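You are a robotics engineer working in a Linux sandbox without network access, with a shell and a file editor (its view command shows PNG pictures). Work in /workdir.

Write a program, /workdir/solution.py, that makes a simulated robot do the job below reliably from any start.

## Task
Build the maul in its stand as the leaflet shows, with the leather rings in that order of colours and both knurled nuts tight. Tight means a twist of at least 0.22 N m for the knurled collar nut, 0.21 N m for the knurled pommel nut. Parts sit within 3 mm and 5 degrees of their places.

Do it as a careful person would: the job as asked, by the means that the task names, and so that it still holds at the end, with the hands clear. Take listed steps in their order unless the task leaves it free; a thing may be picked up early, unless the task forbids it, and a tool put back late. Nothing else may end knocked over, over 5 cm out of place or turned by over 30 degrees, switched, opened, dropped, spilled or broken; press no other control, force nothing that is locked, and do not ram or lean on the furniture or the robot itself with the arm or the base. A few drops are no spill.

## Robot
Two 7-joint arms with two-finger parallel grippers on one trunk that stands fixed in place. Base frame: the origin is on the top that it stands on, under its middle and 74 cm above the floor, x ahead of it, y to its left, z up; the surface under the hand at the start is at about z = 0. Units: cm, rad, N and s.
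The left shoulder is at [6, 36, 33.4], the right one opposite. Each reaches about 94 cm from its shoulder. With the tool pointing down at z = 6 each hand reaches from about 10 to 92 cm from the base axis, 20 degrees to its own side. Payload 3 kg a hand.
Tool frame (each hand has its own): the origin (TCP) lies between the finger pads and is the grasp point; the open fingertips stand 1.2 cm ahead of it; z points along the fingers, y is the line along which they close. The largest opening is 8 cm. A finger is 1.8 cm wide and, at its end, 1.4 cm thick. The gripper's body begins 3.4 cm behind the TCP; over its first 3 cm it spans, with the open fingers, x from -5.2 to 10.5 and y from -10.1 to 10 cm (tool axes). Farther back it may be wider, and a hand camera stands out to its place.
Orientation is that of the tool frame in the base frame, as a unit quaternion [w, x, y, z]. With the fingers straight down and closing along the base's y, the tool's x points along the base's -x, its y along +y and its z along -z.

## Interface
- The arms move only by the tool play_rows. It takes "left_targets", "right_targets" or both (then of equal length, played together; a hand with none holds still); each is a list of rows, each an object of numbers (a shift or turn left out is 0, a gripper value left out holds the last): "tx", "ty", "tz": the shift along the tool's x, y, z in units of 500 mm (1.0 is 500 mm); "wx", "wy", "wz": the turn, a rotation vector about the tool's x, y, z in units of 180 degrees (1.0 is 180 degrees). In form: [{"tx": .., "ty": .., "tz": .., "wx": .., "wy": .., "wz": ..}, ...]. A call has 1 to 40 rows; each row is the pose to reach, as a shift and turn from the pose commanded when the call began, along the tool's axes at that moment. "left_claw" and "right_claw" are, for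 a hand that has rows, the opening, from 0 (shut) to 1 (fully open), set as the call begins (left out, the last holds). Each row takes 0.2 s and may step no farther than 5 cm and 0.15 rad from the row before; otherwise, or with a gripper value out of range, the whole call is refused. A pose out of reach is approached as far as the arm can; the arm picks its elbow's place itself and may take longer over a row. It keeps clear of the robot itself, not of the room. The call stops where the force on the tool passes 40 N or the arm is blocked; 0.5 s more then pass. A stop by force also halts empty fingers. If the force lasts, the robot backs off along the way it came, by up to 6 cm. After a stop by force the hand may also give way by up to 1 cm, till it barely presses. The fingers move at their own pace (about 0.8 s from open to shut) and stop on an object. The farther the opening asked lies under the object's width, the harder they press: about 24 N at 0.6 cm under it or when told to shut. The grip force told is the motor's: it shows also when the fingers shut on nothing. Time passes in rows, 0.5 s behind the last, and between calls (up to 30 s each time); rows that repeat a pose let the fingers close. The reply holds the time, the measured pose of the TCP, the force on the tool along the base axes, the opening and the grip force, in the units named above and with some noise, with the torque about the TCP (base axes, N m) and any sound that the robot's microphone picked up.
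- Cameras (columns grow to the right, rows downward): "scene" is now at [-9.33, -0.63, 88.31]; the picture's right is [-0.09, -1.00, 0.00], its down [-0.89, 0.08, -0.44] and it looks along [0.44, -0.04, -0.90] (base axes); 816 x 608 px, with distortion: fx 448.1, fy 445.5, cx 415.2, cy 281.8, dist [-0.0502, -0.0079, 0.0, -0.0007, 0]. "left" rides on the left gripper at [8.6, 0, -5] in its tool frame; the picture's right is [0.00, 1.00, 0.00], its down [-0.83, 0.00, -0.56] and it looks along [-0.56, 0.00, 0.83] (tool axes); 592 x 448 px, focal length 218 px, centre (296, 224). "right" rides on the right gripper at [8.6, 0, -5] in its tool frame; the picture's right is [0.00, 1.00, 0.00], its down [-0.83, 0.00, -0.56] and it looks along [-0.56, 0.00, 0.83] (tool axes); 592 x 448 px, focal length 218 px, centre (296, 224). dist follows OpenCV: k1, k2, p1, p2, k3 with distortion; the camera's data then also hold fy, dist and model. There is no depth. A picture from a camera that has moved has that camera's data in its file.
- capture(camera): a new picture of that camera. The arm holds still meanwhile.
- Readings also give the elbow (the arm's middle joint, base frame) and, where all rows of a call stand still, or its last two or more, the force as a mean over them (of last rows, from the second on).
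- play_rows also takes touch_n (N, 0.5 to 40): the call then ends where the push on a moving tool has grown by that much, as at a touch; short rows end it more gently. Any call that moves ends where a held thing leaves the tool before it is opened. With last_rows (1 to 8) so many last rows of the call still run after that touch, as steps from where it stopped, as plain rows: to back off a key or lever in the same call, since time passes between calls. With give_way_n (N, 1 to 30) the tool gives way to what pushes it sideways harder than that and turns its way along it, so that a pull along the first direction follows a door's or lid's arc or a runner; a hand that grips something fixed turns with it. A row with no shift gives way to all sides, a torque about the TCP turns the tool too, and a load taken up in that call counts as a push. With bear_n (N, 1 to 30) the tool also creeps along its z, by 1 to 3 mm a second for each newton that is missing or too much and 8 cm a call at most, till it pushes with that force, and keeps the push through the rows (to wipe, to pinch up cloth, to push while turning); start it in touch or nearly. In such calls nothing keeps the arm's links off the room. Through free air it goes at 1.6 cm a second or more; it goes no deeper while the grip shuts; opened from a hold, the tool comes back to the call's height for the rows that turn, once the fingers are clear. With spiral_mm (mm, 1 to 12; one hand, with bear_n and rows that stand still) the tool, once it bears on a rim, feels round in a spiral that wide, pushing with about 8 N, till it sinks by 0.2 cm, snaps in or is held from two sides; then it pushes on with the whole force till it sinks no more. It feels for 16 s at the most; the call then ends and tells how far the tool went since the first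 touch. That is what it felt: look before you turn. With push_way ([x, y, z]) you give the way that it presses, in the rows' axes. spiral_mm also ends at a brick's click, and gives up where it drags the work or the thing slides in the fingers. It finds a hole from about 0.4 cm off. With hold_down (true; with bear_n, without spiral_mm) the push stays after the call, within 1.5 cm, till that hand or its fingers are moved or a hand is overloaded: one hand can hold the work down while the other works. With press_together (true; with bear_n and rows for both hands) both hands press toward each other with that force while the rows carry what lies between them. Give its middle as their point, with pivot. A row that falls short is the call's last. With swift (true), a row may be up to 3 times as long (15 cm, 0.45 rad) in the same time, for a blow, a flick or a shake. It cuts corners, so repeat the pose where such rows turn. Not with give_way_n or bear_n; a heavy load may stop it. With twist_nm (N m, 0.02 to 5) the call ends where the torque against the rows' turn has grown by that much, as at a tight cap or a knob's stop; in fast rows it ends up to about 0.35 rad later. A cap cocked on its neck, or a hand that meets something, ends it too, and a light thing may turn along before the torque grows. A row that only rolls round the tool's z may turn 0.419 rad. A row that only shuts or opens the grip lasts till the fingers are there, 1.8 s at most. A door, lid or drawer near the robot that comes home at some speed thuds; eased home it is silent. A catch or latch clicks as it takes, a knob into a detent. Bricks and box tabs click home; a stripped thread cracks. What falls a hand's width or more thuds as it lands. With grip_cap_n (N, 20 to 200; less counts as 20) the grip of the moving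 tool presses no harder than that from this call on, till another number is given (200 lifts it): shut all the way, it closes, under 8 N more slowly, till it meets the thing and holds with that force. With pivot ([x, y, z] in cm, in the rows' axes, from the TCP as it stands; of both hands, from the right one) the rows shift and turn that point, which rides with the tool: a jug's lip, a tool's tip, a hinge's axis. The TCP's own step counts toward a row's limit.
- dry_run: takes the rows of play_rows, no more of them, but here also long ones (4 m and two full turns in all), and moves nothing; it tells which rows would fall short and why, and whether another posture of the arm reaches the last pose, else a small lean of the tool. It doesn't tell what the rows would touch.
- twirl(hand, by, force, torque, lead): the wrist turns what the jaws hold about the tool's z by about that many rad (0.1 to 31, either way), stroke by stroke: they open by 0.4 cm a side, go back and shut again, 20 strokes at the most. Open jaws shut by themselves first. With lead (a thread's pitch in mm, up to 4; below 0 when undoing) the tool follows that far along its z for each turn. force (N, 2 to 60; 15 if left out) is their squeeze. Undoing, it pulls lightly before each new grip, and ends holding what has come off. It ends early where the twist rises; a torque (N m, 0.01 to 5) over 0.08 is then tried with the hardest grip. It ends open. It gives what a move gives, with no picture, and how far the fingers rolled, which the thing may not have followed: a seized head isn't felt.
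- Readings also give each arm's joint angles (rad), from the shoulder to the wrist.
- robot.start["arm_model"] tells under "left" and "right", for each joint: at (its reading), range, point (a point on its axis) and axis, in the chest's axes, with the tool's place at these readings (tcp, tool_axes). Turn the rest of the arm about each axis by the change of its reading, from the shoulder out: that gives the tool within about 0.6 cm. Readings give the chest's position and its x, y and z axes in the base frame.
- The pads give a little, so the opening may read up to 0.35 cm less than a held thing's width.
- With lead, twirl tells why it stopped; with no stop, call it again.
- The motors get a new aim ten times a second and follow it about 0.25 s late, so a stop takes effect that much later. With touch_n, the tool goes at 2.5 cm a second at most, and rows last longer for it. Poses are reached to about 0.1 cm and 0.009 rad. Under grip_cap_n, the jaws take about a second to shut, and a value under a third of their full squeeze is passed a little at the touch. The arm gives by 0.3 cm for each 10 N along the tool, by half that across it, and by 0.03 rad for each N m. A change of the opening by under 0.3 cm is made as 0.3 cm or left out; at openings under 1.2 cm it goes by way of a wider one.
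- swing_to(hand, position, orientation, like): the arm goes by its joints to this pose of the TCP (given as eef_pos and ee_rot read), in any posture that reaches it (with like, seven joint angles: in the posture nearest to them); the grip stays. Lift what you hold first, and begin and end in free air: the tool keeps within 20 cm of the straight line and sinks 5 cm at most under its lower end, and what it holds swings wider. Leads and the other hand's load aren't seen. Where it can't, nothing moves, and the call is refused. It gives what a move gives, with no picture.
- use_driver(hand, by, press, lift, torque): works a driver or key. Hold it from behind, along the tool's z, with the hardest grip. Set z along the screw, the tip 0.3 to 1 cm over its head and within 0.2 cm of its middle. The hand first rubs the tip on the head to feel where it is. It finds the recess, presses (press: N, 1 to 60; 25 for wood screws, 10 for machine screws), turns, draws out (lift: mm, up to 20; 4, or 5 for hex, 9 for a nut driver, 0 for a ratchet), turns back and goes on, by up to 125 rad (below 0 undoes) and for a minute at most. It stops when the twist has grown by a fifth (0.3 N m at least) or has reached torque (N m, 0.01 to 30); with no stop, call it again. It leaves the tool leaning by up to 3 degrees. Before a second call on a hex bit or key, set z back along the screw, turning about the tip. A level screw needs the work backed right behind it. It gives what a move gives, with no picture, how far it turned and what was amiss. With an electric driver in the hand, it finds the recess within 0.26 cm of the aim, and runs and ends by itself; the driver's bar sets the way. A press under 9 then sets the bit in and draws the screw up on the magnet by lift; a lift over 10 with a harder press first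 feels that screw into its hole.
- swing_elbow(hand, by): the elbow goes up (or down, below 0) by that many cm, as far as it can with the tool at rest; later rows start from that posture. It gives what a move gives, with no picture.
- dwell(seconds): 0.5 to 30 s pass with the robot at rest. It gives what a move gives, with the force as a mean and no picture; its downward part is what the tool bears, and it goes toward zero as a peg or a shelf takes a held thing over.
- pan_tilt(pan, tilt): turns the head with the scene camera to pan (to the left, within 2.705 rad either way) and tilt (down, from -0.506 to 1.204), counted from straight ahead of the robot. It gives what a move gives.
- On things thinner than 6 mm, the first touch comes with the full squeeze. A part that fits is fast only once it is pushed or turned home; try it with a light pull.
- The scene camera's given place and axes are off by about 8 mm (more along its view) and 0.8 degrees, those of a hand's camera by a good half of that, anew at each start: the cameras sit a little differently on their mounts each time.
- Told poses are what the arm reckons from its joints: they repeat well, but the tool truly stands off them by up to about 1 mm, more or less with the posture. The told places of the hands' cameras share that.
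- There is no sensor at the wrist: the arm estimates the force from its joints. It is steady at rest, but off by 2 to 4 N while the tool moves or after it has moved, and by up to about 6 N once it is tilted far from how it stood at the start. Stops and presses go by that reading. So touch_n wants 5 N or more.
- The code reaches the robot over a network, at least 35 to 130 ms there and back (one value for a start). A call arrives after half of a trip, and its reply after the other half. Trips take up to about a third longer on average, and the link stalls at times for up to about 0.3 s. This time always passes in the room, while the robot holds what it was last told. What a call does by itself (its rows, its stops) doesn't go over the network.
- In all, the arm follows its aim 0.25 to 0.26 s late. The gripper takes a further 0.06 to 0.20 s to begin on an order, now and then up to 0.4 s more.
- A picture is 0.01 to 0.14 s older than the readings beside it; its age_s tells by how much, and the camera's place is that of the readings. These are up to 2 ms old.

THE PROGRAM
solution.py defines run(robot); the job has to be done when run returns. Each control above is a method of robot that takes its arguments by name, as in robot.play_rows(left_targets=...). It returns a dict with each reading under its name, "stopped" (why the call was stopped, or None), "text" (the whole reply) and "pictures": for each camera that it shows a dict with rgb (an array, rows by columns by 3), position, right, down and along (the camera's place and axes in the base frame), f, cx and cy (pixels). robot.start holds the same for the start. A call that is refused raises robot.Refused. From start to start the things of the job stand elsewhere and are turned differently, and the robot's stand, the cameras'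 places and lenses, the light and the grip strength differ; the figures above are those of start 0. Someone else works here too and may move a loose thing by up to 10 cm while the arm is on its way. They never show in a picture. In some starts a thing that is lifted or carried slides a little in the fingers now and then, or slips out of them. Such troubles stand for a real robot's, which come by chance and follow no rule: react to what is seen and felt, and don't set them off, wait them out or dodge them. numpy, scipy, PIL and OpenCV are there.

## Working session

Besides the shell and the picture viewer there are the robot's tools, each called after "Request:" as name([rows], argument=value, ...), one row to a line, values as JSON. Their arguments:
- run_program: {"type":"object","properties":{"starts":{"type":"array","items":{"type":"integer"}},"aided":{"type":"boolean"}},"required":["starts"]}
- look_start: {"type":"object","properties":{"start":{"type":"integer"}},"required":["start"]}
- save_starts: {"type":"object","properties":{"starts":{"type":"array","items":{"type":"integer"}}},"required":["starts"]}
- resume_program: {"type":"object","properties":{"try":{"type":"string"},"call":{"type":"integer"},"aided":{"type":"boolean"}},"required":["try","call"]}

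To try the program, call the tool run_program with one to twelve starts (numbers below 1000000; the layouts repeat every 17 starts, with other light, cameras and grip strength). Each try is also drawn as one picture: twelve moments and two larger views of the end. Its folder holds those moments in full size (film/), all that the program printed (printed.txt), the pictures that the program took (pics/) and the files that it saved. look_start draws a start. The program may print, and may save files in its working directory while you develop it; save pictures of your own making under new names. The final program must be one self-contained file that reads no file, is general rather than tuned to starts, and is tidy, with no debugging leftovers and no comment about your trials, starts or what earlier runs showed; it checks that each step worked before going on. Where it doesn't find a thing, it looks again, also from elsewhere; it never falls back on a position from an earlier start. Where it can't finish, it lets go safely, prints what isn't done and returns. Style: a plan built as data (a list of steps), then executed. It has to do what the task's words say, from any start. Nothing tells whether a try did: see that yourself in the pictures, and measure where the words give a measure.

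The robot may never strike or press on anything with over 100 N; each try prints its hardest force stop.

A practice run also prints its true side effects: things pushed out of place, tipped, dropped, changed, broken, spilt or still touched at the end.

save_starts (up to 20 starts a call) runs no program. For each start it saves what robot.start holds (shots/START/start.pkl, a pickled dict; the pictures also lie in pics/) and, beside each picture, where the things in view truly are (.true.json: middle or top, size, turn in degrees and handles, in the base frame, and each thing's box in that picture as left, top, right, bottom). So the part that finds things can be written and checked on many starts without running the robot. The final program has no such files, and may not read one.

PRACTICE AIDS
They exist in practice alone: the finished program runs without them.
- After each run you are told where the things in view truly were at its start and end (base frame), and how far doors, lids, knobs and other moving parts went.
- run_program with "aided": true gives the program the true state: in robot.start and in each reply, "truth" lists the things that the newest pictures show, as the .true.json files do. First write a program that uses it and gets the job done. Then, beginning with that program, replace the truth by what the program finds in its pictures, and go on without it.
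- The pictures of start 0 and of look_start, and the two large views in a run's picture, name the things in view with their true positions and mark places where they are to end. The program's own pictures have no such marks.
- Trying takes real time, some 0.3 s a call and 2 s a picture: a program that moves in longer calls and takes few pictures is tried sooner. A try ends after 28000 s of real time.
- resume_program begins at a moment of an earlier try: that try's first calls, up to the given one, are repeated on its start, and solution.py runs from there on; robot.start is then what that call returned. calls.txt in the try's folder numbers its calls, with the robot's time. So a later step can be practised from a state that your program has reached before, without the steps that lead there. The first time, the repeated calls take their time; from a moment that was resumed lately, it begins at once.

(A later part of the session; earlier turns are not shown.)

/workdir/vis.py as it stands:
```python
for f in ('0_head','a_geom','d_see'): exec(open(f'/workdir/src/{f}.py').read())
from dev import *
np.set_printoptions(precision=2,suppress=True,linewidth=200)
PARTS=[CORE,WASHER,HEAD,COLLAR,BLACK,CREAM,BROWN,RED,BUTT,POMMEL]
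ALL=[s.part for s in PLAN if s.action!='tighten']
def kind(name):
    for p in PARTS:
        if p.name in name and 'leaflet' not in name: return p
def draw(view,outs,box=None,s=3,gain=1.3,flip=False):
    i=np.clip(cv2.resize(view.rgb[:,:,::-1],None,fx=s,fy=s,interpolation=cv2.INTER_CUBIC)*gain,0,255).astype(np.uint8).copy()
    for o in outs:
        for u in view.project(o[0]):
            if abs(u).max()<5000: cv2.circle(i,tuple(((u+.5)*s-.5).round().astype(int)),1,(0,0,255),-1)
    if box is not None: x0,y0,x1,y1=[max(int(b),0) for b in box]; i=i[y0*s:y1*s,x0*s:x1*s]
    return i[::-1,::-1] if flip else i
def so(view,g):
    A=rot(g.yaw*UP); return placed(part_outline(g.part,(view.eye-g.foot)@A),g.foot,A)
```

```bash
cd /workdir && cat src/e_job.py
```

```text
# ---------------------------------------------------------------- the bench

YAWS = np.radians(np.arange(0, 360, 15))


def box(origin, low, high):
    return solid(origin, 0, [(sign * axis, corner) for sign, corner in ((-1, low), (1, high)) for axis in np.eye(3)])


def board(edge, yaw, right, left):
    """A leaflet that leans back from its lower edge, with all that lies behind it."""
    return solid(edge, yaw, [((-0.866, 0, 0.5), (-0.8, 0, 0)), (UP, 27.3 * UP),
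                             ((0, -1, 0), (0, right, 0)), ((0, 1, 0), (0, left, 0))])


class Bench:
    """What is known of the stand, the loose parts and the room, and the ways of finding out."""

    def __init__(self, robot):
        self.room = Room()
        readings = dict(robot.start)
        self.arms = left, right = [Arm(robot, readings, name, self.room) for name in ("left", "right")]
        left.other, right.other = right, left
        self.scene_mount = np.zeros(6)
        self.stand = self.leaflet = None
        self.loose = []
        self.mistaken = []  # places where a closer look showed no part
        self.wanted = [step.part for step in PLAN if step.action != "tighten"]
        self.room.posts["mast foot"] = (0, 0, 5.4, 5.2)
        self.room.solids["mast bracket"] = box((0, 0), (-10, -2.8, 0), (7.4, 2.8, 11))
        self.room.solids["mast"] = solid((0, 0), 0, [((1, 0, 0.2), (2, 0, 11)), ((-1, 0, -0.2), (-2.5, 0, 11)),
                                                     ((0, 1, 0), (0, 2.3, 0)), ((0, -1, 0), (0, -2.3, 0))])

    # Choosing and moving an arm

    def park(self, arm):
        """Turn an arm as far away from the bench as the walls allow."""
        if arm.parking is not None and np.abs(arm.joints - arm.parking).max() < 0.3:
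            return
        places = [(turn * np.sign(arm.chain.shoulder[1]), reach) for turn in np.linspace(0, 2, 9) for reach in (42, 58)]
        poses = [(at(arm.chain.shoulder + reach * heading(turn), 42), tool_axes(turn)) for turn, reach in places]
        bias = np.abs(places) @ [2, 0.05]
        for _, number, posture in arm.rank([[pose] for pose in poses], bias=bias, seeds=1)[:4]:
            if arm.swing(posture, poses[number]):
                break
        arm.parking = arm.joints

    def take_up(self, options, opening=None, ignore=()):
        """Bring a hand to the start of the best tool path that it can really follow.

        Options are (arm, paths, bias); the answer is the arm and the path's number, or None."""
        ranked = []
        for arm, paths, bias in options:
            resting = arm.parking is not None and np.abs(arm.joints - arm.parking).max() < 0.3
            ranked += [(merit - 0.3 * resting, arm, paths[number], number, posture)
                       for merit, number, posture in arm.rank(paths, opening, ignore, bias)]
        tried = []
        for _, arm, path, number, posture in sorted(ranked, key=lambda option: -option[0]):
            if len(tried) < 5 and all(np.abs(posture - other).max() > 0.4 for other in tried):
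                tried.append(posture)
                self.park(arm.other)
                if arm.swing(posture, path[0]) and (len(path) == 1 or arm.can_follow(path, opening, ignore)):
                    return arm, number
        return None

    def look_down_on(self, spot, arms, yaws=YAWS[::2]):
        """A hand camera's view of a spot on the bench, or None if no hand gets there."""
        paths = [[(at(spot - back * heading(yaw), 29.5), tool_axes(yaw))] for yaw in yaws for back in (7, 1, 15, -4)]
        chosen = self.take_up([(arm, paths, np.tile([1, 0.5, 0, -0.5], len(yaws))) for arm in arms])
        return chosen and chosen[0].look()

    # Getting to know the room

    def scene_view(self, spot):
        """The head camera's view toward a spot, with both arms out of the way."""
        for arm in self.arms:
            self.park(arm)
        arm.send("pan_tilt", pan=bearing(spot - [-10, 0, 0]), tilt=1.1)
        return View(arm.send("capture", camera="scene")["pictures"]["scene"], self.scene_mount)

    def set_walls(self, ahead, right):
        self.room.solids["wall ahead"] = solid((ahead, 0), 0, [((-1, 0, 0), (0, 0, 0))])
        self.room.solids["wall on the right"] = solid((0, right), 0, [((0, 1, 0), (0, 0, 0))])

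    def prepare(self):
        """Find the stand, calibrate all cameras on it, and map the bench."""
        for arm in self.arms:
            arm.reach(at(arm.pos, max(arm.pos[2], 36)), opening=8)
        extent = np.concatenate([arm.chain.place(arm.balls, arm.joints)[0] for arm in self.arms])
        self.set_walls(max(58, extent[:, 0].max() + 6), min(-68, extent[:, 1].min() - 6))
        self.room.solids["unseen parts"] = box((0, 0), (-10, -200, 0), (200, 200, 22))
        self.room.solids["leaflet"] = box((0, 0), (46, -200, 0), (200, 200, 27.3))
        for side in (10, 40, -20):
            spot = np.array([32.0, side, 0])
            seen = find_stand(self.scene_view(spot), spot, (25, 60))
            self.calibrate_hand(self.arms[0], spot if seen is None else seen)
            if self.hands:
                break
        else:
            raise Halt("the stand was not found")
        self.stand = self.arms[0].axis
        self.set_walls(self.stand[0] + 36.5, self.stand[1] - 109)
        self.room.solids["stand"] = box(self.stand, (-3.4, -5.8, 0), (3.4, 5.8, SOCKET_TOP))
        self.room.solids["next leaflet"] = board(self.stand + [14.5, 0, 0], 0, -200, -52)
        self.arms[1].parking = None
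        self.calibrate_hand(self.arms[1], self.stand)
        scene = self.scene_view(self.stand)
        self.scene_mount = (calibrate([scene], self.stand, 8.0, known=True) or [self.scene_mount])[0]
        scene.correct(self.scene_mount)
        self.leaflet = find_leaflet(scene, self.stand)
        if self.leaflet is None:
            raise Halt("the leaflet was not found")
        self.room.solids["leaflet"] = board(self.leaflet.edge, self.leaflet.yaw, -22, 22)
        self.survey(self.wanted, scene)
        del self.room.solids["unseen parts"]

    @property
    def hands(self):
        """The arms whose cameras are calibrated."""
        return [arm for arm in self.arms if arm.axis is not None]

    def calibrate_hand(self, arm, guess):
        """View the stand from all sides; its place and the camera's mount both follow from the views."""
        facing, views = bearing(guess - arm.chain.shoulder), []
        for turn, aside in ((0, 0), (1.5, 9), (3.0, -9), (-1.5, 9), (-0.5, -9)):
            yaws = facing + turn + np.array([-0.5, -0.25, 0, 0.25, 0.5])
            view = self.look_down_on(guess + aside * heading(facing + turn + np.pi / 2), [arm], yaws)
            if view and not views:
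                guess = find_stand(view, guess, 22)
                if guess is None:
                    return
            if view and view.shows(placed(stand_outline(), guess)[0]).all():
                views.append(view)
        if len(views) >= 2:
            arm.mount, arm.axis = calibrate(views, guess, 2.5) or (arm.mount, None)

    # Keeping track of the loose parts

    def note(self, things):
        self.loose = things
        self.room.posts = {name: post for name, post in self.room.posts.items() if isinstance(name, str)}
        for thing in things:
            self.room.posts[thing] = (*thing.foot[:2], thing.part.radius + 0.15, thing.part.height)

    def forget(self, thing):
        self.note([other for other in self.loose if other is not thing])

    def scan(self, view, centre, half):
        """Note the parts that a view shows around a place, and give them."""
        close = np.linalg.norm(view.eye - centre) < 30
        seen = [thing for thing in find_parts(view, dict.fromkeys(self.wanted), centre, half, self.leaflet)
                if (np.abs(thing.foot - self.stand)[:2] > [4.3, 6.7]).any()
                and (close or all(gap(thing.foot, place) > 1.5 for place in self.mistaken))]
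        self.note(seen + [old for old in self.loose if all(gap(old.foot, new.foot) > 3 for new in seen)])
        return seen

    def missing(self, parts):
        return any(parts.count(part) > sum(thing.part is part for thing in self.loose) for part in parts)

    def survey(self, parts, scene=None):
        """Look for parts all over the bench: from the head, and where that fails from the hands."""
        self.scan(scene or self.scene_view(self.stand), self.stand + [-1, -3, 0], (38, 46))
        for spot in self.stand + [(x, y, 0) for x in (-20, 0, 18) for y in (28, 0, -28)]:
            if not self.missing(parts):
                return
            view = self.look_down_on(spot, self.hands)
            if view:
                self.scan(view, spot, 20)

    def locate(self, part):
        if self.missing([part]):
            self.survey([part])
        if self.missing([part]):
            raise Retry(f"no {part.name} is to be seen")
        return max((thing for thing in self.loose if thing.part is part), key=lambda thing: thing.score)

    def free_spots(self):
        """Places beside the stand with room to put a part down and take it again, the best first."""
        spots = level_grid(self.stand - 5 * heading(0), (12, 28), 4.0).reshape(-1, 3)
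        room = self.room.gaps(spots[:, None] + UP, np.zeros(1))
        away = np.linalg.norm(spots - self.stand, axis=1)
        reach = np.min([np.linalg.norm((spots - arm.chain.shoulder)[:, :2], axis=1) for arm in self.arms], 0)
        merit = np.minimum(room, 6) - 0.1 * np.abs(away - 15) + 0.2 * np.minimum(reach, 38)
        return [spots[i] for i in np.argsort(-merit) if room[i] > 4 and away[i] > 11][:6]
```

```bash
cd /workdir && cat src/f_job.py src/g_run.py
```

```text
# ---------------------------------------------------------------- the job

SEARCH = np.array([(0, 0), (0, 0), (1, 0), (-1, 0), (0, 1), (0, -1)])


class Job:
    """Carries out the steps of the plan and recovers from what goes wrong."""

    def __init__(self, robot):
        self.bench = Bench(robot)
        self.arm = None      # the arm at work
        self.way_out = []    # poses that lead its hand back into free air
        self.held = None     # the part in its fingers, with its foot and axes in the tool's axes
        self.offered = None  # the last step whose part got as far as the stand

    # Holding a part

    def hold(self, part, foot, axes):
        arm = self.arm
        self.held = part, (foot - arm.pos) @ arm.axes, arm.axes.T @ axes
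        heights = np.arange(min(part.height / 2, 1.5), part.height, 1.5)
        arm.load = [(*(self.held[1] + z * self.held[2][:, 2]), max(part.radius, 2.0 * (z < 2))) for z in heights]

    def let_go(self):
        self.arm.grip(2 * self.held[0].radius + 1.6)
        self.held, self.arm.load = None, []

    def holds(self, part):
        """Whether the fingers stand as far apart as the part is wide."""
        width = 2 * part.profile[-1 if part is CORE else 0][0]
        return -0.35 < self.arm.width - width < 0.2

    def inspect_hold(self, standing=False):
        """Look at the held part: the view, and the part's foot and axes as they now are."""
        arm, (part, foot, axes) = self.arm, self.held
        view = arm.look()
        if not self.holds(part):
            raise Retry(f"the {part.name} has slipped out of the fingers")
        foot, axes = find_held(view, part, arm.pos + arm.axes @ foot, arm.axes @ axes, arm.pos, arm.axes, standing)
        self.hold(part, foot, axes)
        return view, foot, axes

    def back_out(self):
        while self.way_out:
            self.arm.line(*self.way_out.pop())

    def pick(self, part):
        """Take a loose part off the bench; true if it is held so that it can go onto the maul."""
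        bench, opening = self.bench, 2 * part.radius + 1.4 + (part is CORE)
        thing = bench.locate(part)
        for tilts, standoff in (([0], 13.5), ([0, 0.26, -0.26], 8), ([0.47, -0.52, -0.78], 8)):
            grasps = [(at(thing.foot, max(part.grip, 1.2 * np.cos(tilt) + 0.9 * abs(np.sin(tilt)) + 0.13)),
                       tool_axes(yaw, tilt)) for tilt in tilts for yaw in YAWS]
            paths = [[(pos - back * axes[:, 2], axes) for back in (standoff, 7.5, 4.5, 2, 0)] for pos, axes in grasps]
            bias = -3 * np.repeat(np.abs(tilts), len(YAWS))
            chosen = bench.take_up([(arm, paths, bias) for arm in bench.hands], opening, [thing])
            if chosen:
                break
        else:
            raise Retry(f"no hand can get at the {part.name}")
        self.arm = arm = chosen[0]
        path = paths[chosen[1]]
        for pose, half in ((path[0], 13), (path[2], 6)):
            arm.reach(*pose, opening=opening)
            seen = bench.scan(view := arm.look(), thing.foot, half)
            same = [other for other in seen if other.part is part and gap(other.foot, thing.foot) < 1.2]
            if not same:
                bench.forget(thing)
                bench.mistaken.append(thing.foot)
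                raise Retry(f"the {part.name} is not where it was seen")
            thing = same[0]
            sharpen(view, thing)
            self.way_out = [path[0]]
            path = [(pos + at(thing.foot - path[-1][0], 0), axes) for pos, axes in path]
            if not arm.can_follow(path[2:], opening, [thing]):
                raise Retry(f"the way to the {part.name} is not clear")
        arm.reach(*path[2])
        self.way_out = [path[0]]
        if not arm.line(*path[-1], pace=0.5, touch_n=7):
            raise Retry(f"the fingers met something on their way to the {part.name}")
        arm.grip(0)
        if not self.holds(part):
            arm.grip(opening)
            raise Retry(f"the fingers missed the {part.name}")
        bench.forget(thing)
        closing = arm.axes[:, 1]
        self.hold(part, thing.foot - closing * (closing @ (thing.foot - arm.pos)), rot(thing.yaw * UP))
        self.inspect_hold(standing=True)
        self.back_out()
        return arm.axes[2, 2] < -0.99

    def put_down(self):
        """Set the held part down on a free spot, from where it can be taken afresh."""
        arm, bench = self.arm, self.bench
        _, foot, axes = self.inspect_hold()
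        part = self.held[0]
        upright = rot(np.cross(axes[:, 2], UP)) @ arm.axes
        offset = upright @ self.held[1]
        spots = bench.free_spots()
        ends = [(spot - rot(yaw * UP) @ offset, rot(yaw * UP) @ upright) for spot in spots for yaw in YAWS[::2]]
        paths = [[(pos + z * UP, axes) for z in (12, 6, 0.2)] for pos, axes in ends]
        chosen = bench.take_up([(arm, paths, -0.1 * (np.arange(len(paths)) // 12))], 2 * part.radius + 1.6)
        if not chosen:
            raise Retry(f"there is no place to put the {part.name} down")
        above, _, (pos, _) = paths[chosen[1]]
        self.way_out = [above]
        arm.reach(pos + 2 * UP)
        arm.touch_down(pos[2] - 0.6)
        foot = at(arm.pos + arm.axes @ self.held[1], 0)
        self.let_go()
        bench.note(bench.loose + [Sighting(part, foot, 1.0)])
        self.back_out()

    def carry(self, step, heights, yaws_of):
        """Fetch a step's part and bring it over the stand, to the first of the given foot heights."""
        part = step.part
        if not self.pick(part):
            self.put_down()
            if not self.pick(part):
                raise Retry(f"the {part.name} cannot be taken from straight above")
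        arm, yaws, self.offered = self.arm, yaws_of(), step
        paths = [[(at(arm.axis, z + part.grip), tool_axes(yaw)) for z in heights] for yaw in yaws]
        facing_leaflet = np.maximum(np.cos(yaws), 0)
        chosen = self.bench.take_up([(arm, paths, -facing_leaflet)], 2 * part.radius + 1.6, ["rod", "stack", "stand"])
        if not chosen:
            raise Retry(f"the {arm.name} hand cannot bring the {part.name} over the stand")
        self.way_out = [paths[chosen[1]][0]]

    def lower(self, target, lowest, force):
        """Bring the held part's foot to a target and sink it toward a height; the height that it reaches."""
        arm = self.arm
        arm.reach(target - arm.axes @ self.held[1])
        arm.touch_down(arm.aim[0][2] - target[2] + lowest, force)
        return (arm.pos + arm.axes @ self.held[1])[2]

    def release(self, step):
        self.let_go()
        self.bench.room.posts["rod"] = (*self.bench.stand[:2], 0.7, ROD_TIP + 1.7 * (step.part is POMMEL))
        self.way_out = [(at(self.arm.pos, 26.5), self.arm.aim[1])]
        self.back_out()
        if not sits_at(self.arm.look(), step.part, at(self.arm.axis, step.seat), self.bench.leaflet):
            raise Retry(f"the {step.part.name} is not seen in its place")

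    def is_done(self, step):
        """Whether a part that was last held near the stand is in its place after all, as seen from two sides."""
        for side in (np.pi / 2, -np.pi / 2):
            yaws = side + np.linspace(-1.2, 1.2, 9)
            options = [(arm, [[(at(arm.axis, 27.5), tool_axes(yaw))] for yaw in yaws], 0) for arm in self.bench.hands]
            arm, _ = self.bench.take_up(options) or (None, None)
            if arm and sits_at(arm.look(), step.part, at(arm.axis, step.seat), self.bench.leaflet):
                return True
        self.offered = None
        return False

    # The steps

    def insert(self, step):
        """Stand the core's hexagonal foot in the socket."""
        def askew(axes):
            return wrap(bearing(axes[:, 0]) - np.pi / 2, np.pi / 3)

        self.carry(step, (11, 6, step.seat), lambda: np.arange(6) * np.pi / 3 - askew(tool_axes(0) @ self.held[2]))
        arm = self.arm
        view, foot, axes = self.inspect_hold()
        socket = find_axis(view, stand_outline(), arm.axis)
        for nudge in 0.09 * SEARCH:
            above = at(socket[:2] + nudge, SOCKET_TOP + 0.9)
            turn = rot(np.cross(axes[:, 2], UP) - askew(axes) * UP)
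            arm.reach(above + turn @ (arm.aim[0] - foot), turn @ arm.aim[1])
            self.inspect_hold()
            if self.lower(above, step.seat - 0.3, 6) < step.seat + 0.35:
                return self.release(step)
            arm.reach(arm.aim[0] + 1.2 * UP)
            _, foot, axes = self.inspect_hold()
        raise Retry("the core's foot does not enter the socket")

    def thread(self, step):
        """Pass a part over the tip of the rod, as far down as the hand can follow, and let it go."""
        part = step.part
        hover = ROD_TIP + 1.0 + (part.grip + 5) * part.radius / (8.6 - part.radius)
        lowest = max(step.seat - 0.2, ROD_TIP - 2.3 - part.grip)
        self.carry(step, (hover, ROD_TIP, lowest), lambda: YAWS)
        arm = self.arm
        for nudge in 0.17 * SEARCH:
            view, foot, axes = self.inspect_hold()
            if axes[2, 2] < np.cos(0.12) or gap(foot, arm.pos) > 0.6:
                raise Retry(f"the {part.name} has slid in the fingers")
            tip = find_axis(view, tip_outline(view.eye - arm.axis, ROD_TIP), arm.axis)
            if self.lower(at(tip[:2] + nudge, ROD_TIP + 0.6), lowest, 5) < max(ROD_TIP - 1, (ROD_TIP + step.seat) / 2):
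                return self.release(step)
            arm.reach(*self.way_out[0])
        raise Retry(f"the {part.name} does not go over the rod")

    def tighten(self, step):
        """Run a nut down its thread in long strokes, then wring it in short ones until it holds the twist."""
        part, sideways, lead = step.part, step.part is COLLAR, step.pitch / (2 * np.pi)
        opening = 2 * part.radius + 1.3
        base, tilt, grip, back, short = (HEAD, 0.96, 1.7, 9, 0.35) if sideways else (BUTT, 0.0, 1.5, 0, 1.2)

        def pose(arm, yaw, turn=0.0, out=0.0, rise=0.0):
            return at(arm.axis - out * heading(yaw), step.seat + grip + rise - turn * lead), tool_axes(yaw - turn, tilt)

        for span in (2.4, 1.6, 1.0) if sideways else (4.0, 2.4):
            options = [(arm, [[pose(arm, yaw, 0, out, 3.5) for out in (back, back / 2, 0)]
                              + [pose(arm, yaw, turn) for turn in np.linspace(0, span, 9)] for yaw in YAWS], 0)
                       for arm in self.bench.hands]
            chosen = self.bench.take_up(options, opening, ["rod", "stack"])
            if chosen:
                break
        else:
            raise Retry(f"no hand can get at the {part.name} on the rod")
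        self.arm, yaw = arm, _ = chosen[0], YAWS[chosen[1]]
        arm.grip(opening)
        self.way_out = [arm.aim, pose(arm, yaw, rise=3.5)]

        def turn_left():
            """How far the nut has yet to be turned to its seat, as seen."""
            arm.reach(*self.way_out[-1])
            height = find_gap(arm.look(), part, base, at(arm.axis, step.seat))
            if height is None:
                raise Retry(f"the {part.name} is not seen on the rod")
            arm.reach(*pose(arm, yaw), pace=1.5)
            return height / lead

        def stroke(turn):
            """Grip, turn clockwise, open and come back; the twist that the nut held at the end of the turn."""
            arm.grip(0)
            gripped = self.holds(part)
            turns = np.linspace(0, turn, int(np.ceil(turn / (0.14 if sideways else 0.35))) + 1)
            if gripped:
                arm.follow([pose(arm, yaw, t) for t in [*turns[1:], turn]], twist_nm=0.9)
            loaded = arm.moment[2]
            dbg = arm.pos - arm.axis, arm.width, arm.readings[arm.name + "_grip_force"]
            arm.grip(opening)
            if not gripped:
                raise Retry(f"the fingers missed the {part.name}")
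            twist = loaded - arm.moment[2]
            print("stroke", round(turn, 2), "twist", round(twist, 2), *dbg)
            reached = wrap(yaw - bearing(arm.axes[:, 1]) + np.pi / 2 - turn / 2) + turn / 2
            arm.follow([pose(arm, yaw, t) for t in [*turns[turns < reached][::-1], 0.0]])
            return twist

        for _ in range(5):
            left = turn_left()
            run = 0.95 * left - 0.8
            if left < 2 or any(stroke(run / np.ceil(run / span)) > step.twist for _ in np.arange(0, run, span)):
                break
        firm = 0
        for _ in np.arange(0, np.clip(left, 0, 4) + 2.5 + 5 * short, short):
            firm += stroke(short) > step.twist
            if firm == 2:
                break
        if turn_left() * lead > 0.1:
            raise Retry(f"the {part.name} has not come down to its seat")
        if not firm:
            print(f"The {part.name} is wrung with the hardest grip, but a twist of {step.twist} N m was not felt.")
        self.back_out()

    # Running the plan

    def recover(self):
        """Get back to free air with empty fingers."""
        self.back_out()
        if self.held and self.holds(self.held[0]):
            self.put_down()
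        elif self.held:
            self.held, self.arm.load = None, []
            self.bench.survey([])

    def carry_out(self, step):
        for _ in range(8):
            try:
                self.recover()
                if self.offered is not step or not self.is_done(step):
                    getattr(self, step.action)(step)
                break
            except Retry as trouble:
                print(f"{trouble}; trying again")
        else:
            raise Halt(f"the {step.part.name} could not be mounted")
        if step.action != "tighten":
            self.bench.wanted.remove(step.part)
        if step.part is not CORE:
            self.bench.room.posts["stack"] = (*self.bench.stand[:2], 2.7, step.seat + step.part.height)


def run(robot):
    job, done = Job(robot), 0
    try:
        job.bench.prepare()
        for step in PLAN:
            job.carry_out(step)
            done += 1
        print("The maul is built.")
    except (Halt, Retry) as trouble:
        print(f"Stopped: {trouble}. Not done:", ", ".join(f"{step.action} {step.part.name}" for step in PLAN[done:]))
    job.recover()
    for arm in job.bench.arms:
        job.bench.park(arm)
```

```bash
cd /workdir && cat mk.sh res.sh devrun.py rp.py fake.py; ls runs | tail -20
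```

```text
#!/bin/sh
cd /workdir; cat src/0_head.py src/a_geom.py src/d_see.py src/b_kin.py src/c_arm.py src/e_job.py src/f_job.py src/g_run.py "$@" > solution.py
#!/bin/sh
# res.sh RUN CALL [last step]: dev build that resumes from a saved state
cd /workdir; sh mk.sh devrun.py; echo "_RESUME=($2,'$(base64 -w0 runs/$1/state_$2.pkl)',${3:-None})" >> solution.py


# ---- dev hooks
import time as _t
np.set_printoptions(precision=2,suppress=True,linewidth=200)
_LOG=open('log.txt','w'); _print=print
def print(*a):
    _print(*a,file=_LOG,flush=True)
    if isinstance(a[0],str) and any(k in a[0] for k in ('trying again','Stopped','built','!!')): _print(f'#{_SPY.n}',*a)
class Spy:
    def __init__(s,robot): s.r=robot; s.start=robot.start; s.Refused=robot.Refused; s.n=0; s.truth=[]; s.odd=None
    def __getattr__(s,k):
        def f(**a):
            t=getattr(s.r,k)(**a); s.n+=1
            if k=='capture':
                s.truth=t.get('truth',[])
                odd=[(x['name'],x['centre'],x['tilt']) for x in s.truth if x.get('tilt',0)>15 and 'leaflet' not in x['name']]
                if odd and odd!=getattr(s,'odd',None): print(f'#{s.n} ODD',odd); s.odd=odd
            h=a.get('hand') or ('left' if 'left_targets' in a else 'right' if 'right_targets' in a else None)
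            extra=[l[:170] for l in t['text'].split('\n') if not l.startswith(('left_','right_','clock','chest','head pan','left joints','right joints','taken')) and 'every row is in reach' not in l]
            if h and 'clock' in t and k!='dry_run' and extra:
                print(f"#{s.n} {t['clock']} {k[:5]} {h[0]}",t[h+'_eef_pos'],'F',t[h+'_force'],'w',t[h+'_width'],*extra)
            elif extra and k!='capture': print(f'#{s.n}',k,*extra)
            return t
        return f
def _true(part,near):
    T=[t for t in _SPY.truth if part.name in t['name'] and 'leaflet' not in t['name']]
    if not T: return ''
    t=min(T,key=lambda t:np.linalg.norm(np.array(t['centre'])-near)); return f"TRUE {t['centre']} yaw {t['yaw']} tilt {t['tilt']} z {t['foot_top_z']}"
def _wrap(name,show):
    f=globals()[name]
    def g(*a,**k):
        r=f(*a,**k); print(f'#{_SPY.n}',name,*show(r,*a)); return r
    globals()[name]=g
_wrap('calibrate',lambda r,v,*a:(len(v),r))
_wrap('sharpen',lambda r,v,t:(t.part.name,t.foot,round(float(np.degrees(t.yaw)),1),round(float(t.score),2),_true(t.part,t.foot)))
_wrap('find_held',lambda r,v,p,f,A,tcp,tool,st:(p.name,'foot',r[0],'intool',(r[0]-tcp)@tool,'lean',np.degrees(r[1][:,2]@tool)[:2].round(1),'yaw',round(np.degrees(bearing(r[1][:,0])),1),_true(p,r[0])))
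_wrap('sits_at',lambda r,v,p,f,lf:(p.name,f[2],r,_true(p,f)))
_wrap('find_axis',lambda r,v,o,ax:(r-ax,))
_wrap('find_gap',lambda r,v,p,b,f:(p.name,r,_true(p,f)))
import pickle,base64
_KEYS=('scene_mount','stand','leaflet','loose','mistaken','wanted')
_PN={p.name:p for p in [st.part for st in PLAN]}
def _dump(job,done):
    b=job.bench
    d=dict(done=done,scene_mount=b.scene_mount,stand=b.stand,leaflet=(b.leaflet.edge,b.leaflet.yaw),loose=[(t.part.name,t.foot,t.score,t.yaw) for t in b.loose],
      wanted=[p.name for p in b.wanted],posts={k:v for k,v in b.room.posts.items() if isinstance(k,str)},solids=b.room.solids,arms=[(a.mount,a.axis,a.parking) for a in b.arms],
      model={k:b.arms[0].readings[k] for k in ('arm_model','chest position','chest axes')},readings={k:v for k,v in b.arms[0].readings.items() if k.startswith(('left_','right_'))})
    pickle.dump(d,open(f'state_{_SPY.n}.pkl','wb')); print(f'#{_SPY.n} STATE done',done)
_RESUME=None
_FAST=lambda s:False
_co=Job.carry_out; _done=[0]
def _carry_out(job,step):
    if _done[0]==0: _dump(job,0)
    _co(job,step); _done[0]+=1; _dump(job,_done[0])
Job.carry_out=_carry_out
_run=run
def run(robot):
    global _SPY
    _SPY=Spy(robot); t=_t.process_time()
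    if _RESUME:
        d=pickle.loads(base64.b64decode(_RESUME[1])); _SPY.n=_RESUME[0]; _SPY.start={**d['model'],**d['readings'],**robot.start}
        def prep(b):
            b.scene_mount,b.stand,b.leaflet,b.wanted=d['scene_mount'],d['stand'],Leaflet(*d['leaflet']),[_PN[n] for n in d['wanted']]
            b.room.posts,b.room.solids=d['posts'],d['solids']; b.note([Sighting(_PN[n],f,s,y) for n,f,s,y in d['loose']])
            for a,v in zip(b.arms,d['arms']): a.mount,a.axis,a.parking=v
        Bench.prepare=prep; _done[0]=d['done']; PLAN[:]=PLAN[d['done']:_RESUME[2]]
    if _FAST(robot.start):
        PLAN[:]=[st if st.seat<10.5 else Step(st.action,st.part,st.seat+1.05) for st in PLAN if st.action!='tighten' and st.part not in (BUTT,POMMEL)]
    _run(_SPY)
    T=_SPY.capture(camera='scene').get('truth',[]); _print('cpu',round(_t.process_time()-t),'calls',_SPY.n)
"""replay helper: pictures of a run by call number, with calibrated mounts"""
from vis import *
import pickle,os,re
class Run:
    def __init__(s,name):
        s.d=f'/workdir/runs/{name}/'
        st=sorted(glob.glob(s.d+'state_*.pkl'),key=lambda f:int(re.findall(r'state_(\d+)',f)[0]))
        s.state=pickle.load(open(st[0],'rb'))
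        caps=[int(l.split()[0]) for l in open(s.d+'calls.txt') if 'capture' in l]
        pics=sorted((f for f in glob.glob(s.d+'pics/*.png') if not os.path.basename(f).startswith('000')),key=lambda f:int(os.path.basename(f).split('_')[0]))
        s.pic=dict(zip(caps[-len(pics):],pics)); s.log=open(s.d+'log.txt').read().split('\n')
    def view(s,n):
        f=s.pic[n]; k=0 if 'left' in f else 1
        v=View(load(f),s.state['scene_mount'] if 'scene' in f else s.state['arms'][k][0]); v.axis=s.state['arms'][k][1]; v.hand='LR'[k]
        eye,A=v.given; C=np.array([[0,1,0],[-0.829,0,-0.559],[-0.559,0,0.829]]).T
        v.tool=A@C.T; v.tcp=eye-v.tool@[8.6,0,-5]
        return v
    def lines(s,key):
        for l in s.log:
            m=re.match(r'#(\d+) '+key+r' ?(.*)',l)
            if m: yield int(m[1]),m[2]
def truth(l):
    m=re.search(r'TRUE \[(.*?)\] yaw (\S+) tilt (\S+) z \[(.*?)\]',l)
    return (np.array(eval(m[1])),float(m[2]),float(m[3]),eval(m[4])) if m else None
def kindof(l): return next(p for p in PARTS if l.startswith(p.name))
def zoom(v,outs,centre,half=40,s=6,gain=1.3):
    c=v.project(centre); return draw(v,outs,(c[0]-half,c[1]-half,c[0]+half,c[1]+half),s,gain,True)
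import pickle,json,sys,time
for f in ('0_head','a_geom','d_see','b_kin','c_arm','e_job'): exec(open(f'/workdir/src/{f}.py').read())
np.set_printoptions(precision=2,suppress=True,linewidth=200)
PARTS=[CORE,WASHER,HEAD,COLLAR,BLACK,CREAM,BROWN,RED,BUTT,POMMEL]
def kind(name):
    for p in PARTS:
        if p.name in name and 'leaflet' not in name: return p
class Fake:
    class Refused(Exception): pass
    def __init__(s,n):
        s.start=pickle.load(open(f'/workdir/shots/{n}/start.pkl','rb')); s.r=dict(s.start); s.n=0
        s.ch={h:Chain(s.start['arm_model'][h],np.array(s.start['chest position']),np.array(s.start['chest axes'])) for h in('left','right')}
    def set(s,h,q):
        p,A=s.ch[h].tool(q); s.r[h+'_joint angles']=q; s.r[h+'_eef_pos']=p; s.r[h+'_ee_rot']=np.roll(Rotation.from_matrix(A).as_quat(),1); s.n+=1
        return dict(s.r,stopped=None,text='')
    def swing_to(s,hand,position,orientation,like):
        A=Rotation.from_quat(np.roll(orientation,-1)).as_matrix()
        return s.set(hand,s.ch[hand].solve(np.array([like]),np.array(position),A,5)[0][0])
    def play_rows(s,**a):
        h='left' if 'left_targets' in a else 'right'; q=np.array([s.r[h+'_joint angles']]); p,A=s.ch[h].tool(q[0])
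        for r in a[h+'_targets']:
            q=s.ch[h].solve(q,p+A@np.array([r['tx'],r['ty'],r['tz']])*50,A@rot(np.array([r['wx'],r['wy'],r['wz']])*np.pi),4)[0]
        if h+'_claw' in a: s.r[h+'_width']=8*a[h+'_claw']
        return s.set(h,q[0])
    def dry_run(s,**a): return dict(text='every row is in reach')
    def pan_tilt(s,**a): return {}
def layout(n):
    D={}; L=None
    for k in (n,n+17,n+34,510+n,493+n,*[s for s in range(900000,900020) if s%17==n]):
        for c in ('scene','left','right'):
            try: T=json.load(open(f'/workdir/shots/{k}/pics/000_{c}.true.json'))['things']
            except FileNotFoundError: continue
            for t in T:
                if kind(t['name']): D[tuple(np.round(t['centre'][:2]))]=Sighting(kind(t['name']),at(t['centre'],0),.8,np.radians(t['yaw']))
                if t['name']=='maul leaflet': y=np.radians(t['yaw']+90); L=Leaflet(at(np.array(t['centre'])-9.65*heading(y),0),y)
    return list(D.values()),L
STAND={n:np.array([36,4.5,0.]) for n in range(17)}
STAND.update({2:np.array([31,9.5,0]),8:np.array([36,9.5,0]),9:np.array([26,4.5,0]),11:np.array([36,9.5,0]),12:np.array([36,14.5,0]),14:np.array([31,9.5,0]),15:np.array([36,9.5,0]),16:np.array([36,44.5,0])})
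027_start1
028_start1
029_start1
030_start1
031_start1
032_start1
036_start16
037_start1
037_start16
037_start9
038_start14
038_start16
038_start33
039_start1
040_start1
040_start2
041_start1
041_start3
041_start4
041_start5
```

```bash
cd /workdir && for s in 1 3 4 5; do echo == $s; grep -E "calibrate|find_axis" runs/041_start$s/log.txt | head -24 | cut -c1-220; done; grep -E "sharpen|find_held|sits" runs/041_start4/log.txt | head -20 | cut -c1-220
```

```text
== 1
#19 calibrate 5 (array([-0.05,  0.04, -0.34, -0.01,  0.01, -0.01]), array([35.86,  4.62,  0.  ]))
#33 calibrate 5 (array([-0.43,  0.4 , -1.21,  0.01,  0.  , -0.  ]), array([35.96,  4.46,  0.  ]))
#38 calibrate 1 (array([-0.09,  0.24, -2.05, -0.  ,  0.  ,  0.  ]), array([35.86,  4.62,  0.  ]))
#56 find_axis [ 0.03 -0.02  0.  ]
#120 find_axis [ 0.01 -0.02  0.  ]
#184 find_axis [ 0.02 -0.05  0.  ]
#225 find_axis [0.04 0.1  0.  ]
#281 find_axis [0.02 0.09 0.  ]
#303 find_axis [0.01 0.14 0.  ]
#436 find_axis [ 0.24 -0.05  0.  ]
#464 find_axis [-0.07 -0.09  0.  ]
#487 find_axis [0.03 0.19 0.  ]
#515 find_axis [ 0.27 -0.03  0.  ]
#556 find_axis [ 0.27 -0.06  0.  ]
#577 find_axis [ 0.25 -0.03  0.  ]
#600 find_axis [ 0.25 -0.04  0.  ]
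#628 find_axis [0.03 0.11 0.  ]
#651 find_axis [0.01 0.2  0.  ]
#673 find_axis [-0.09  0.04  0.  ]
#696 find_axis [0.01 0.17 0.  ]
#700 find_axis [0.   0.19 0.  ]
#704 find_axis [-0.    0.19  0.  ]
#740 find_axis [-0.01  0.23  0.  ]
#744 find_axis [-0.01  0.22  0.  ]
== 3
#22 calibrate 5 (array([-0.01,  0.39,  0.47,  0.  ,  0.  ,  0.01]), array([35.94,  4.47,  0.  ]))
#36 calibrate 5 (array([ 0.64, -0.1 , -0.17, -0.  , -0.  ,  0.01]), array([35.91,  4.49,  0.  ]))
#41 calibrate 1 (array([ 0.09,  0.24, -0.69, -0.  , -0.  ,  0.  ]), array([35.94,  4.47,  0.  ]))
#58 find_axis [-0.01  0.01  0.  ]
#113 find_axis [-0.11  0.02  0.  ]
#140 find_axis [0.06 0.   0.  ]
#192 find_axis [0.05 0.12 0.  ]
#215 find_axis [0.09 0.   0.  ]
#243 find_axis [-0.   -0.14  0.  ]
#266 find_axis [-0.11  0.03  0.  ]
#294 find_axis [0.03 0.1  0.  ]
#322 find_axis [-0.09  0.02  0.  ]
#343 find_axis [ 0.02 -0.13  0.  ]
#366 find_axis [ 0.01 -0.08  0.  ]
#394 find_axis [0.06 0.08 0.  ]
== 4
#20 calibrate 5 (array([ 0.2 ,  0.06,  0.52,  0.01,  0.  , -0.  ]), array([36.08,  4.41,  0.  ]))
#33 calibrate 5 (array([-0.18,  0.07,  0.89,  0.  ,  0.01,  0.01]), array([36.05,  4.47,  0.  ]))
#38 calibrate 1 (array([ 0.12,  0.18, -0.08, -0.  ,  0.  , -0.01]), array([36.08,  4.41,  0.  ]))
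#57 find_axis [-0.09  0.09  0.  ]
== 5
#20 calibrate 5 (array([ 0.05,  0.5 , -0.39, -0.01, -0.01, -0.  ]), array([35.96,  4.48,  0.  ]))
#33 calibrate 5 (array([-0.51,  0.2 , -0.51, -0.01, -0.01, -0.01]), array([35.95,  4.48,  0.  ]))
#38 calibrate 1 (array([ 0.2 ,  0.28,  0.03, -0.  ,  0.  , -0.  ]), array([35.96,  4.48,  0.  ]))
#57 find_axis [0.   0.03 0.  ]
#108 find_axis [0.03 0.02 0.  ]
#131 find_axis [0.03 0.03 0.  ]
#153 find_axis [ 0.04 -0.02  0.  ]
#176 find_axis [ 0.05 -0.06  0.  ]
#199 find_axis [ 0.05 -0.08  0.  ]
#226 find_axis [ 0.12 -0.03  0.  ]
#249 find_axis [0.11 0.01 0.  ]
#270 find_axis [ 0.09 -0.01  0.  ]
#291 find_axis [0.11 0.03 0.  ]
#319 find_axis [ 0.03 -0.11  0.  ]
#342 find_axis [ 0.07 -0.09  0.  ]
#390 find_axis [ 0.03 -0.06  0.  ]
#45 sharpen core [37.3  19.57  0.  ] 15.9 0.73 TRUE [37.3, 19.5, 10.2] yaw -43.0 tilt 0 z [0.0, 20.4]
#48 sharpen core [37.29 19.63  0.  ] 16.5 0.71 TRUE [37.3, 19.5, 10.2] yaw -43.0 tilt 0 z [0.0, 20.4]
#53 find_held core foot [37.34 19.66  0.08] intool [ 0.07 -0.05 18.71] lean [-0.1 -0. ] yaw 16.3 TRUE [37.3, 19.5, 10.2] yaw -43.0 tilt 0 z [0.0, 20.4]
#57 find_held core foot [36.08  4.34 11.13] intool [ 0.05 -0.06 18.68] lean [-0.1 -0. ] yaw 29.7 TRUE [36.1, 4.2, 21.2] yaw -29.0 tilt 0 z [11.0, 31.5]
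#59 find_held core foot [36.03  4.47  2.96] intool [ 0.14 -0.08 18.59] lean [-0.3 -0. ] yaw 30.1 TRUE [36.0, 4.4, 13.0] yaw -29.0 tilt 0 z [2.7, 23.2]
sits 0.61933845 0.84205085
#64 sits_at core 1.2 False TRUE [36.0, 4.5, 11.4] yaw -29.0 tilt 0 z [1.2, 21.6]
sits 0.6131143 0.8672428
#66 sits_at core 1.2 False TRUE [36.0, 4.5, 11.4] yaw -29.0 tilt 0 z [1.2, 21.6]
sits 0.5786659 0.73280877
#68 sits_at core 1.2 False TRUE [36.0, 4.5, 11.4] yaw -29.0 tilt 0 z [1.2, 21.6]
```

```bash
cd /workdir && cat vis.py dev.py; cat t22.py; nproc
```

```text
for f in ('0_head','a_geom','d_see'): exec(open(f'/workdir/src/{f}.py').read())
from dev import *
np.set_printoptions(precision=2,suppress=True,linewidth=200)
PARTS=[CORE,WASHER,HEAD,COLLAR,BLACK,CREAM,BROWN,RED,BUTT,POMMEL]
ALL=[s.part for s in PLAN if s.action!='tighten']
def kind(name):
    for p in PARTS:
        if p.name in name and 'leaflet' not in name: return p
def draw(view,outs,box=None,s=3,gain=1.3,flip=False):
    i=np.clip(cv2.resize(view.rgb[:,:,::-1],None,fx=s,fy=s,interpolation=cv2.INTER_CUBIC)*gain,0,255).astype(np.uint8).copy()
    for o in outs:
        for u in view.project(o[0]):
            if abs(u).max()<5000: cv2.circle(i,tuple(((u+.5)*s-.5).round().astype(int)),1,(0,0,255),-1)
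    if box is not None: x0,y0,x1,y1=[max(int(b),0) for b in box]; i=i[y0*s:y1*s,x0*s:x1*s]
    return i[::-1,::-1] if flip else i
def so(view,g):
    A=rot(g.yaw*UP); return placed(part_outline(g.part,(view.eye-g.foot)@A),g.foot,A)
import json,cv2,numpy as np,glob
def load(f):
    d=json.load(open(f.replace('.png','.json')))
    d={k:(np.array(v) if isinstance(v,list) else v) for k,v in d.items()}
    d['rgb']=cv2.imread(f)[:,:,::-1].copy(); return d
def crop(f,x0,y0,x1,y1,s,gain=1.0,flip=True):
    i=cv2.imread(f)
    if flip:i=i[::-1,::-1]
    return np.clip(cv2.resize(i[y0:y1,x0:x1],None,fx=s,fy=s,interpolation=cv2.INTER_CUBIC)*gain,0,255).astype(np.uint8)
def tile(ims,cols):
    h=max(i.shape[0] for i in ims); w=max(i.shape[1] for i in ims)
    M=np.zeros(((len(ims)+cols-1)//cols*h,cols*w,3),np.uint8)
    for k,i in enumerate(ims): M[k//cols*h:k//cols*h+i.shape[0],k%cols*w:k%cols*w+i.shape[1]]=i
    return M
from rp import *
ims=[]
for name in ('040_start1','040_start2'):
    r=Run(name); lf=Leaflet(*r.state['leaflet'])
    tips=[n for n,l in r.lines('find_rod_tip')]
    for n,l in r.lines('find_on_rod'):
        p=kindof(l); T=truth(l); v=r.view(n)
        if v.tool[2,2]>-0.9:
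            print(n,'gap',np.array(find_gap(v,COLLAR,HEAD,at(v.axis,9))),T[3]); continue
        z=T[3][0] if T[3][0]>1 else 10.6
        if name[-1]=='2' and n>620: z=13.6 if n<640 else 14.6
        if p is CORE: print(n,'core',[np.array(sits_at(v,p,at(v.axis,z),lf)) for z in (1.2,2.0)]); continue
        b=r.view(max(t for t in tips if t<n))
        print(n,p.name,z,'before/after',[np.array(sits_at(w,p,at(w.axis,z),lf)) for w in (b,v)])
2
```

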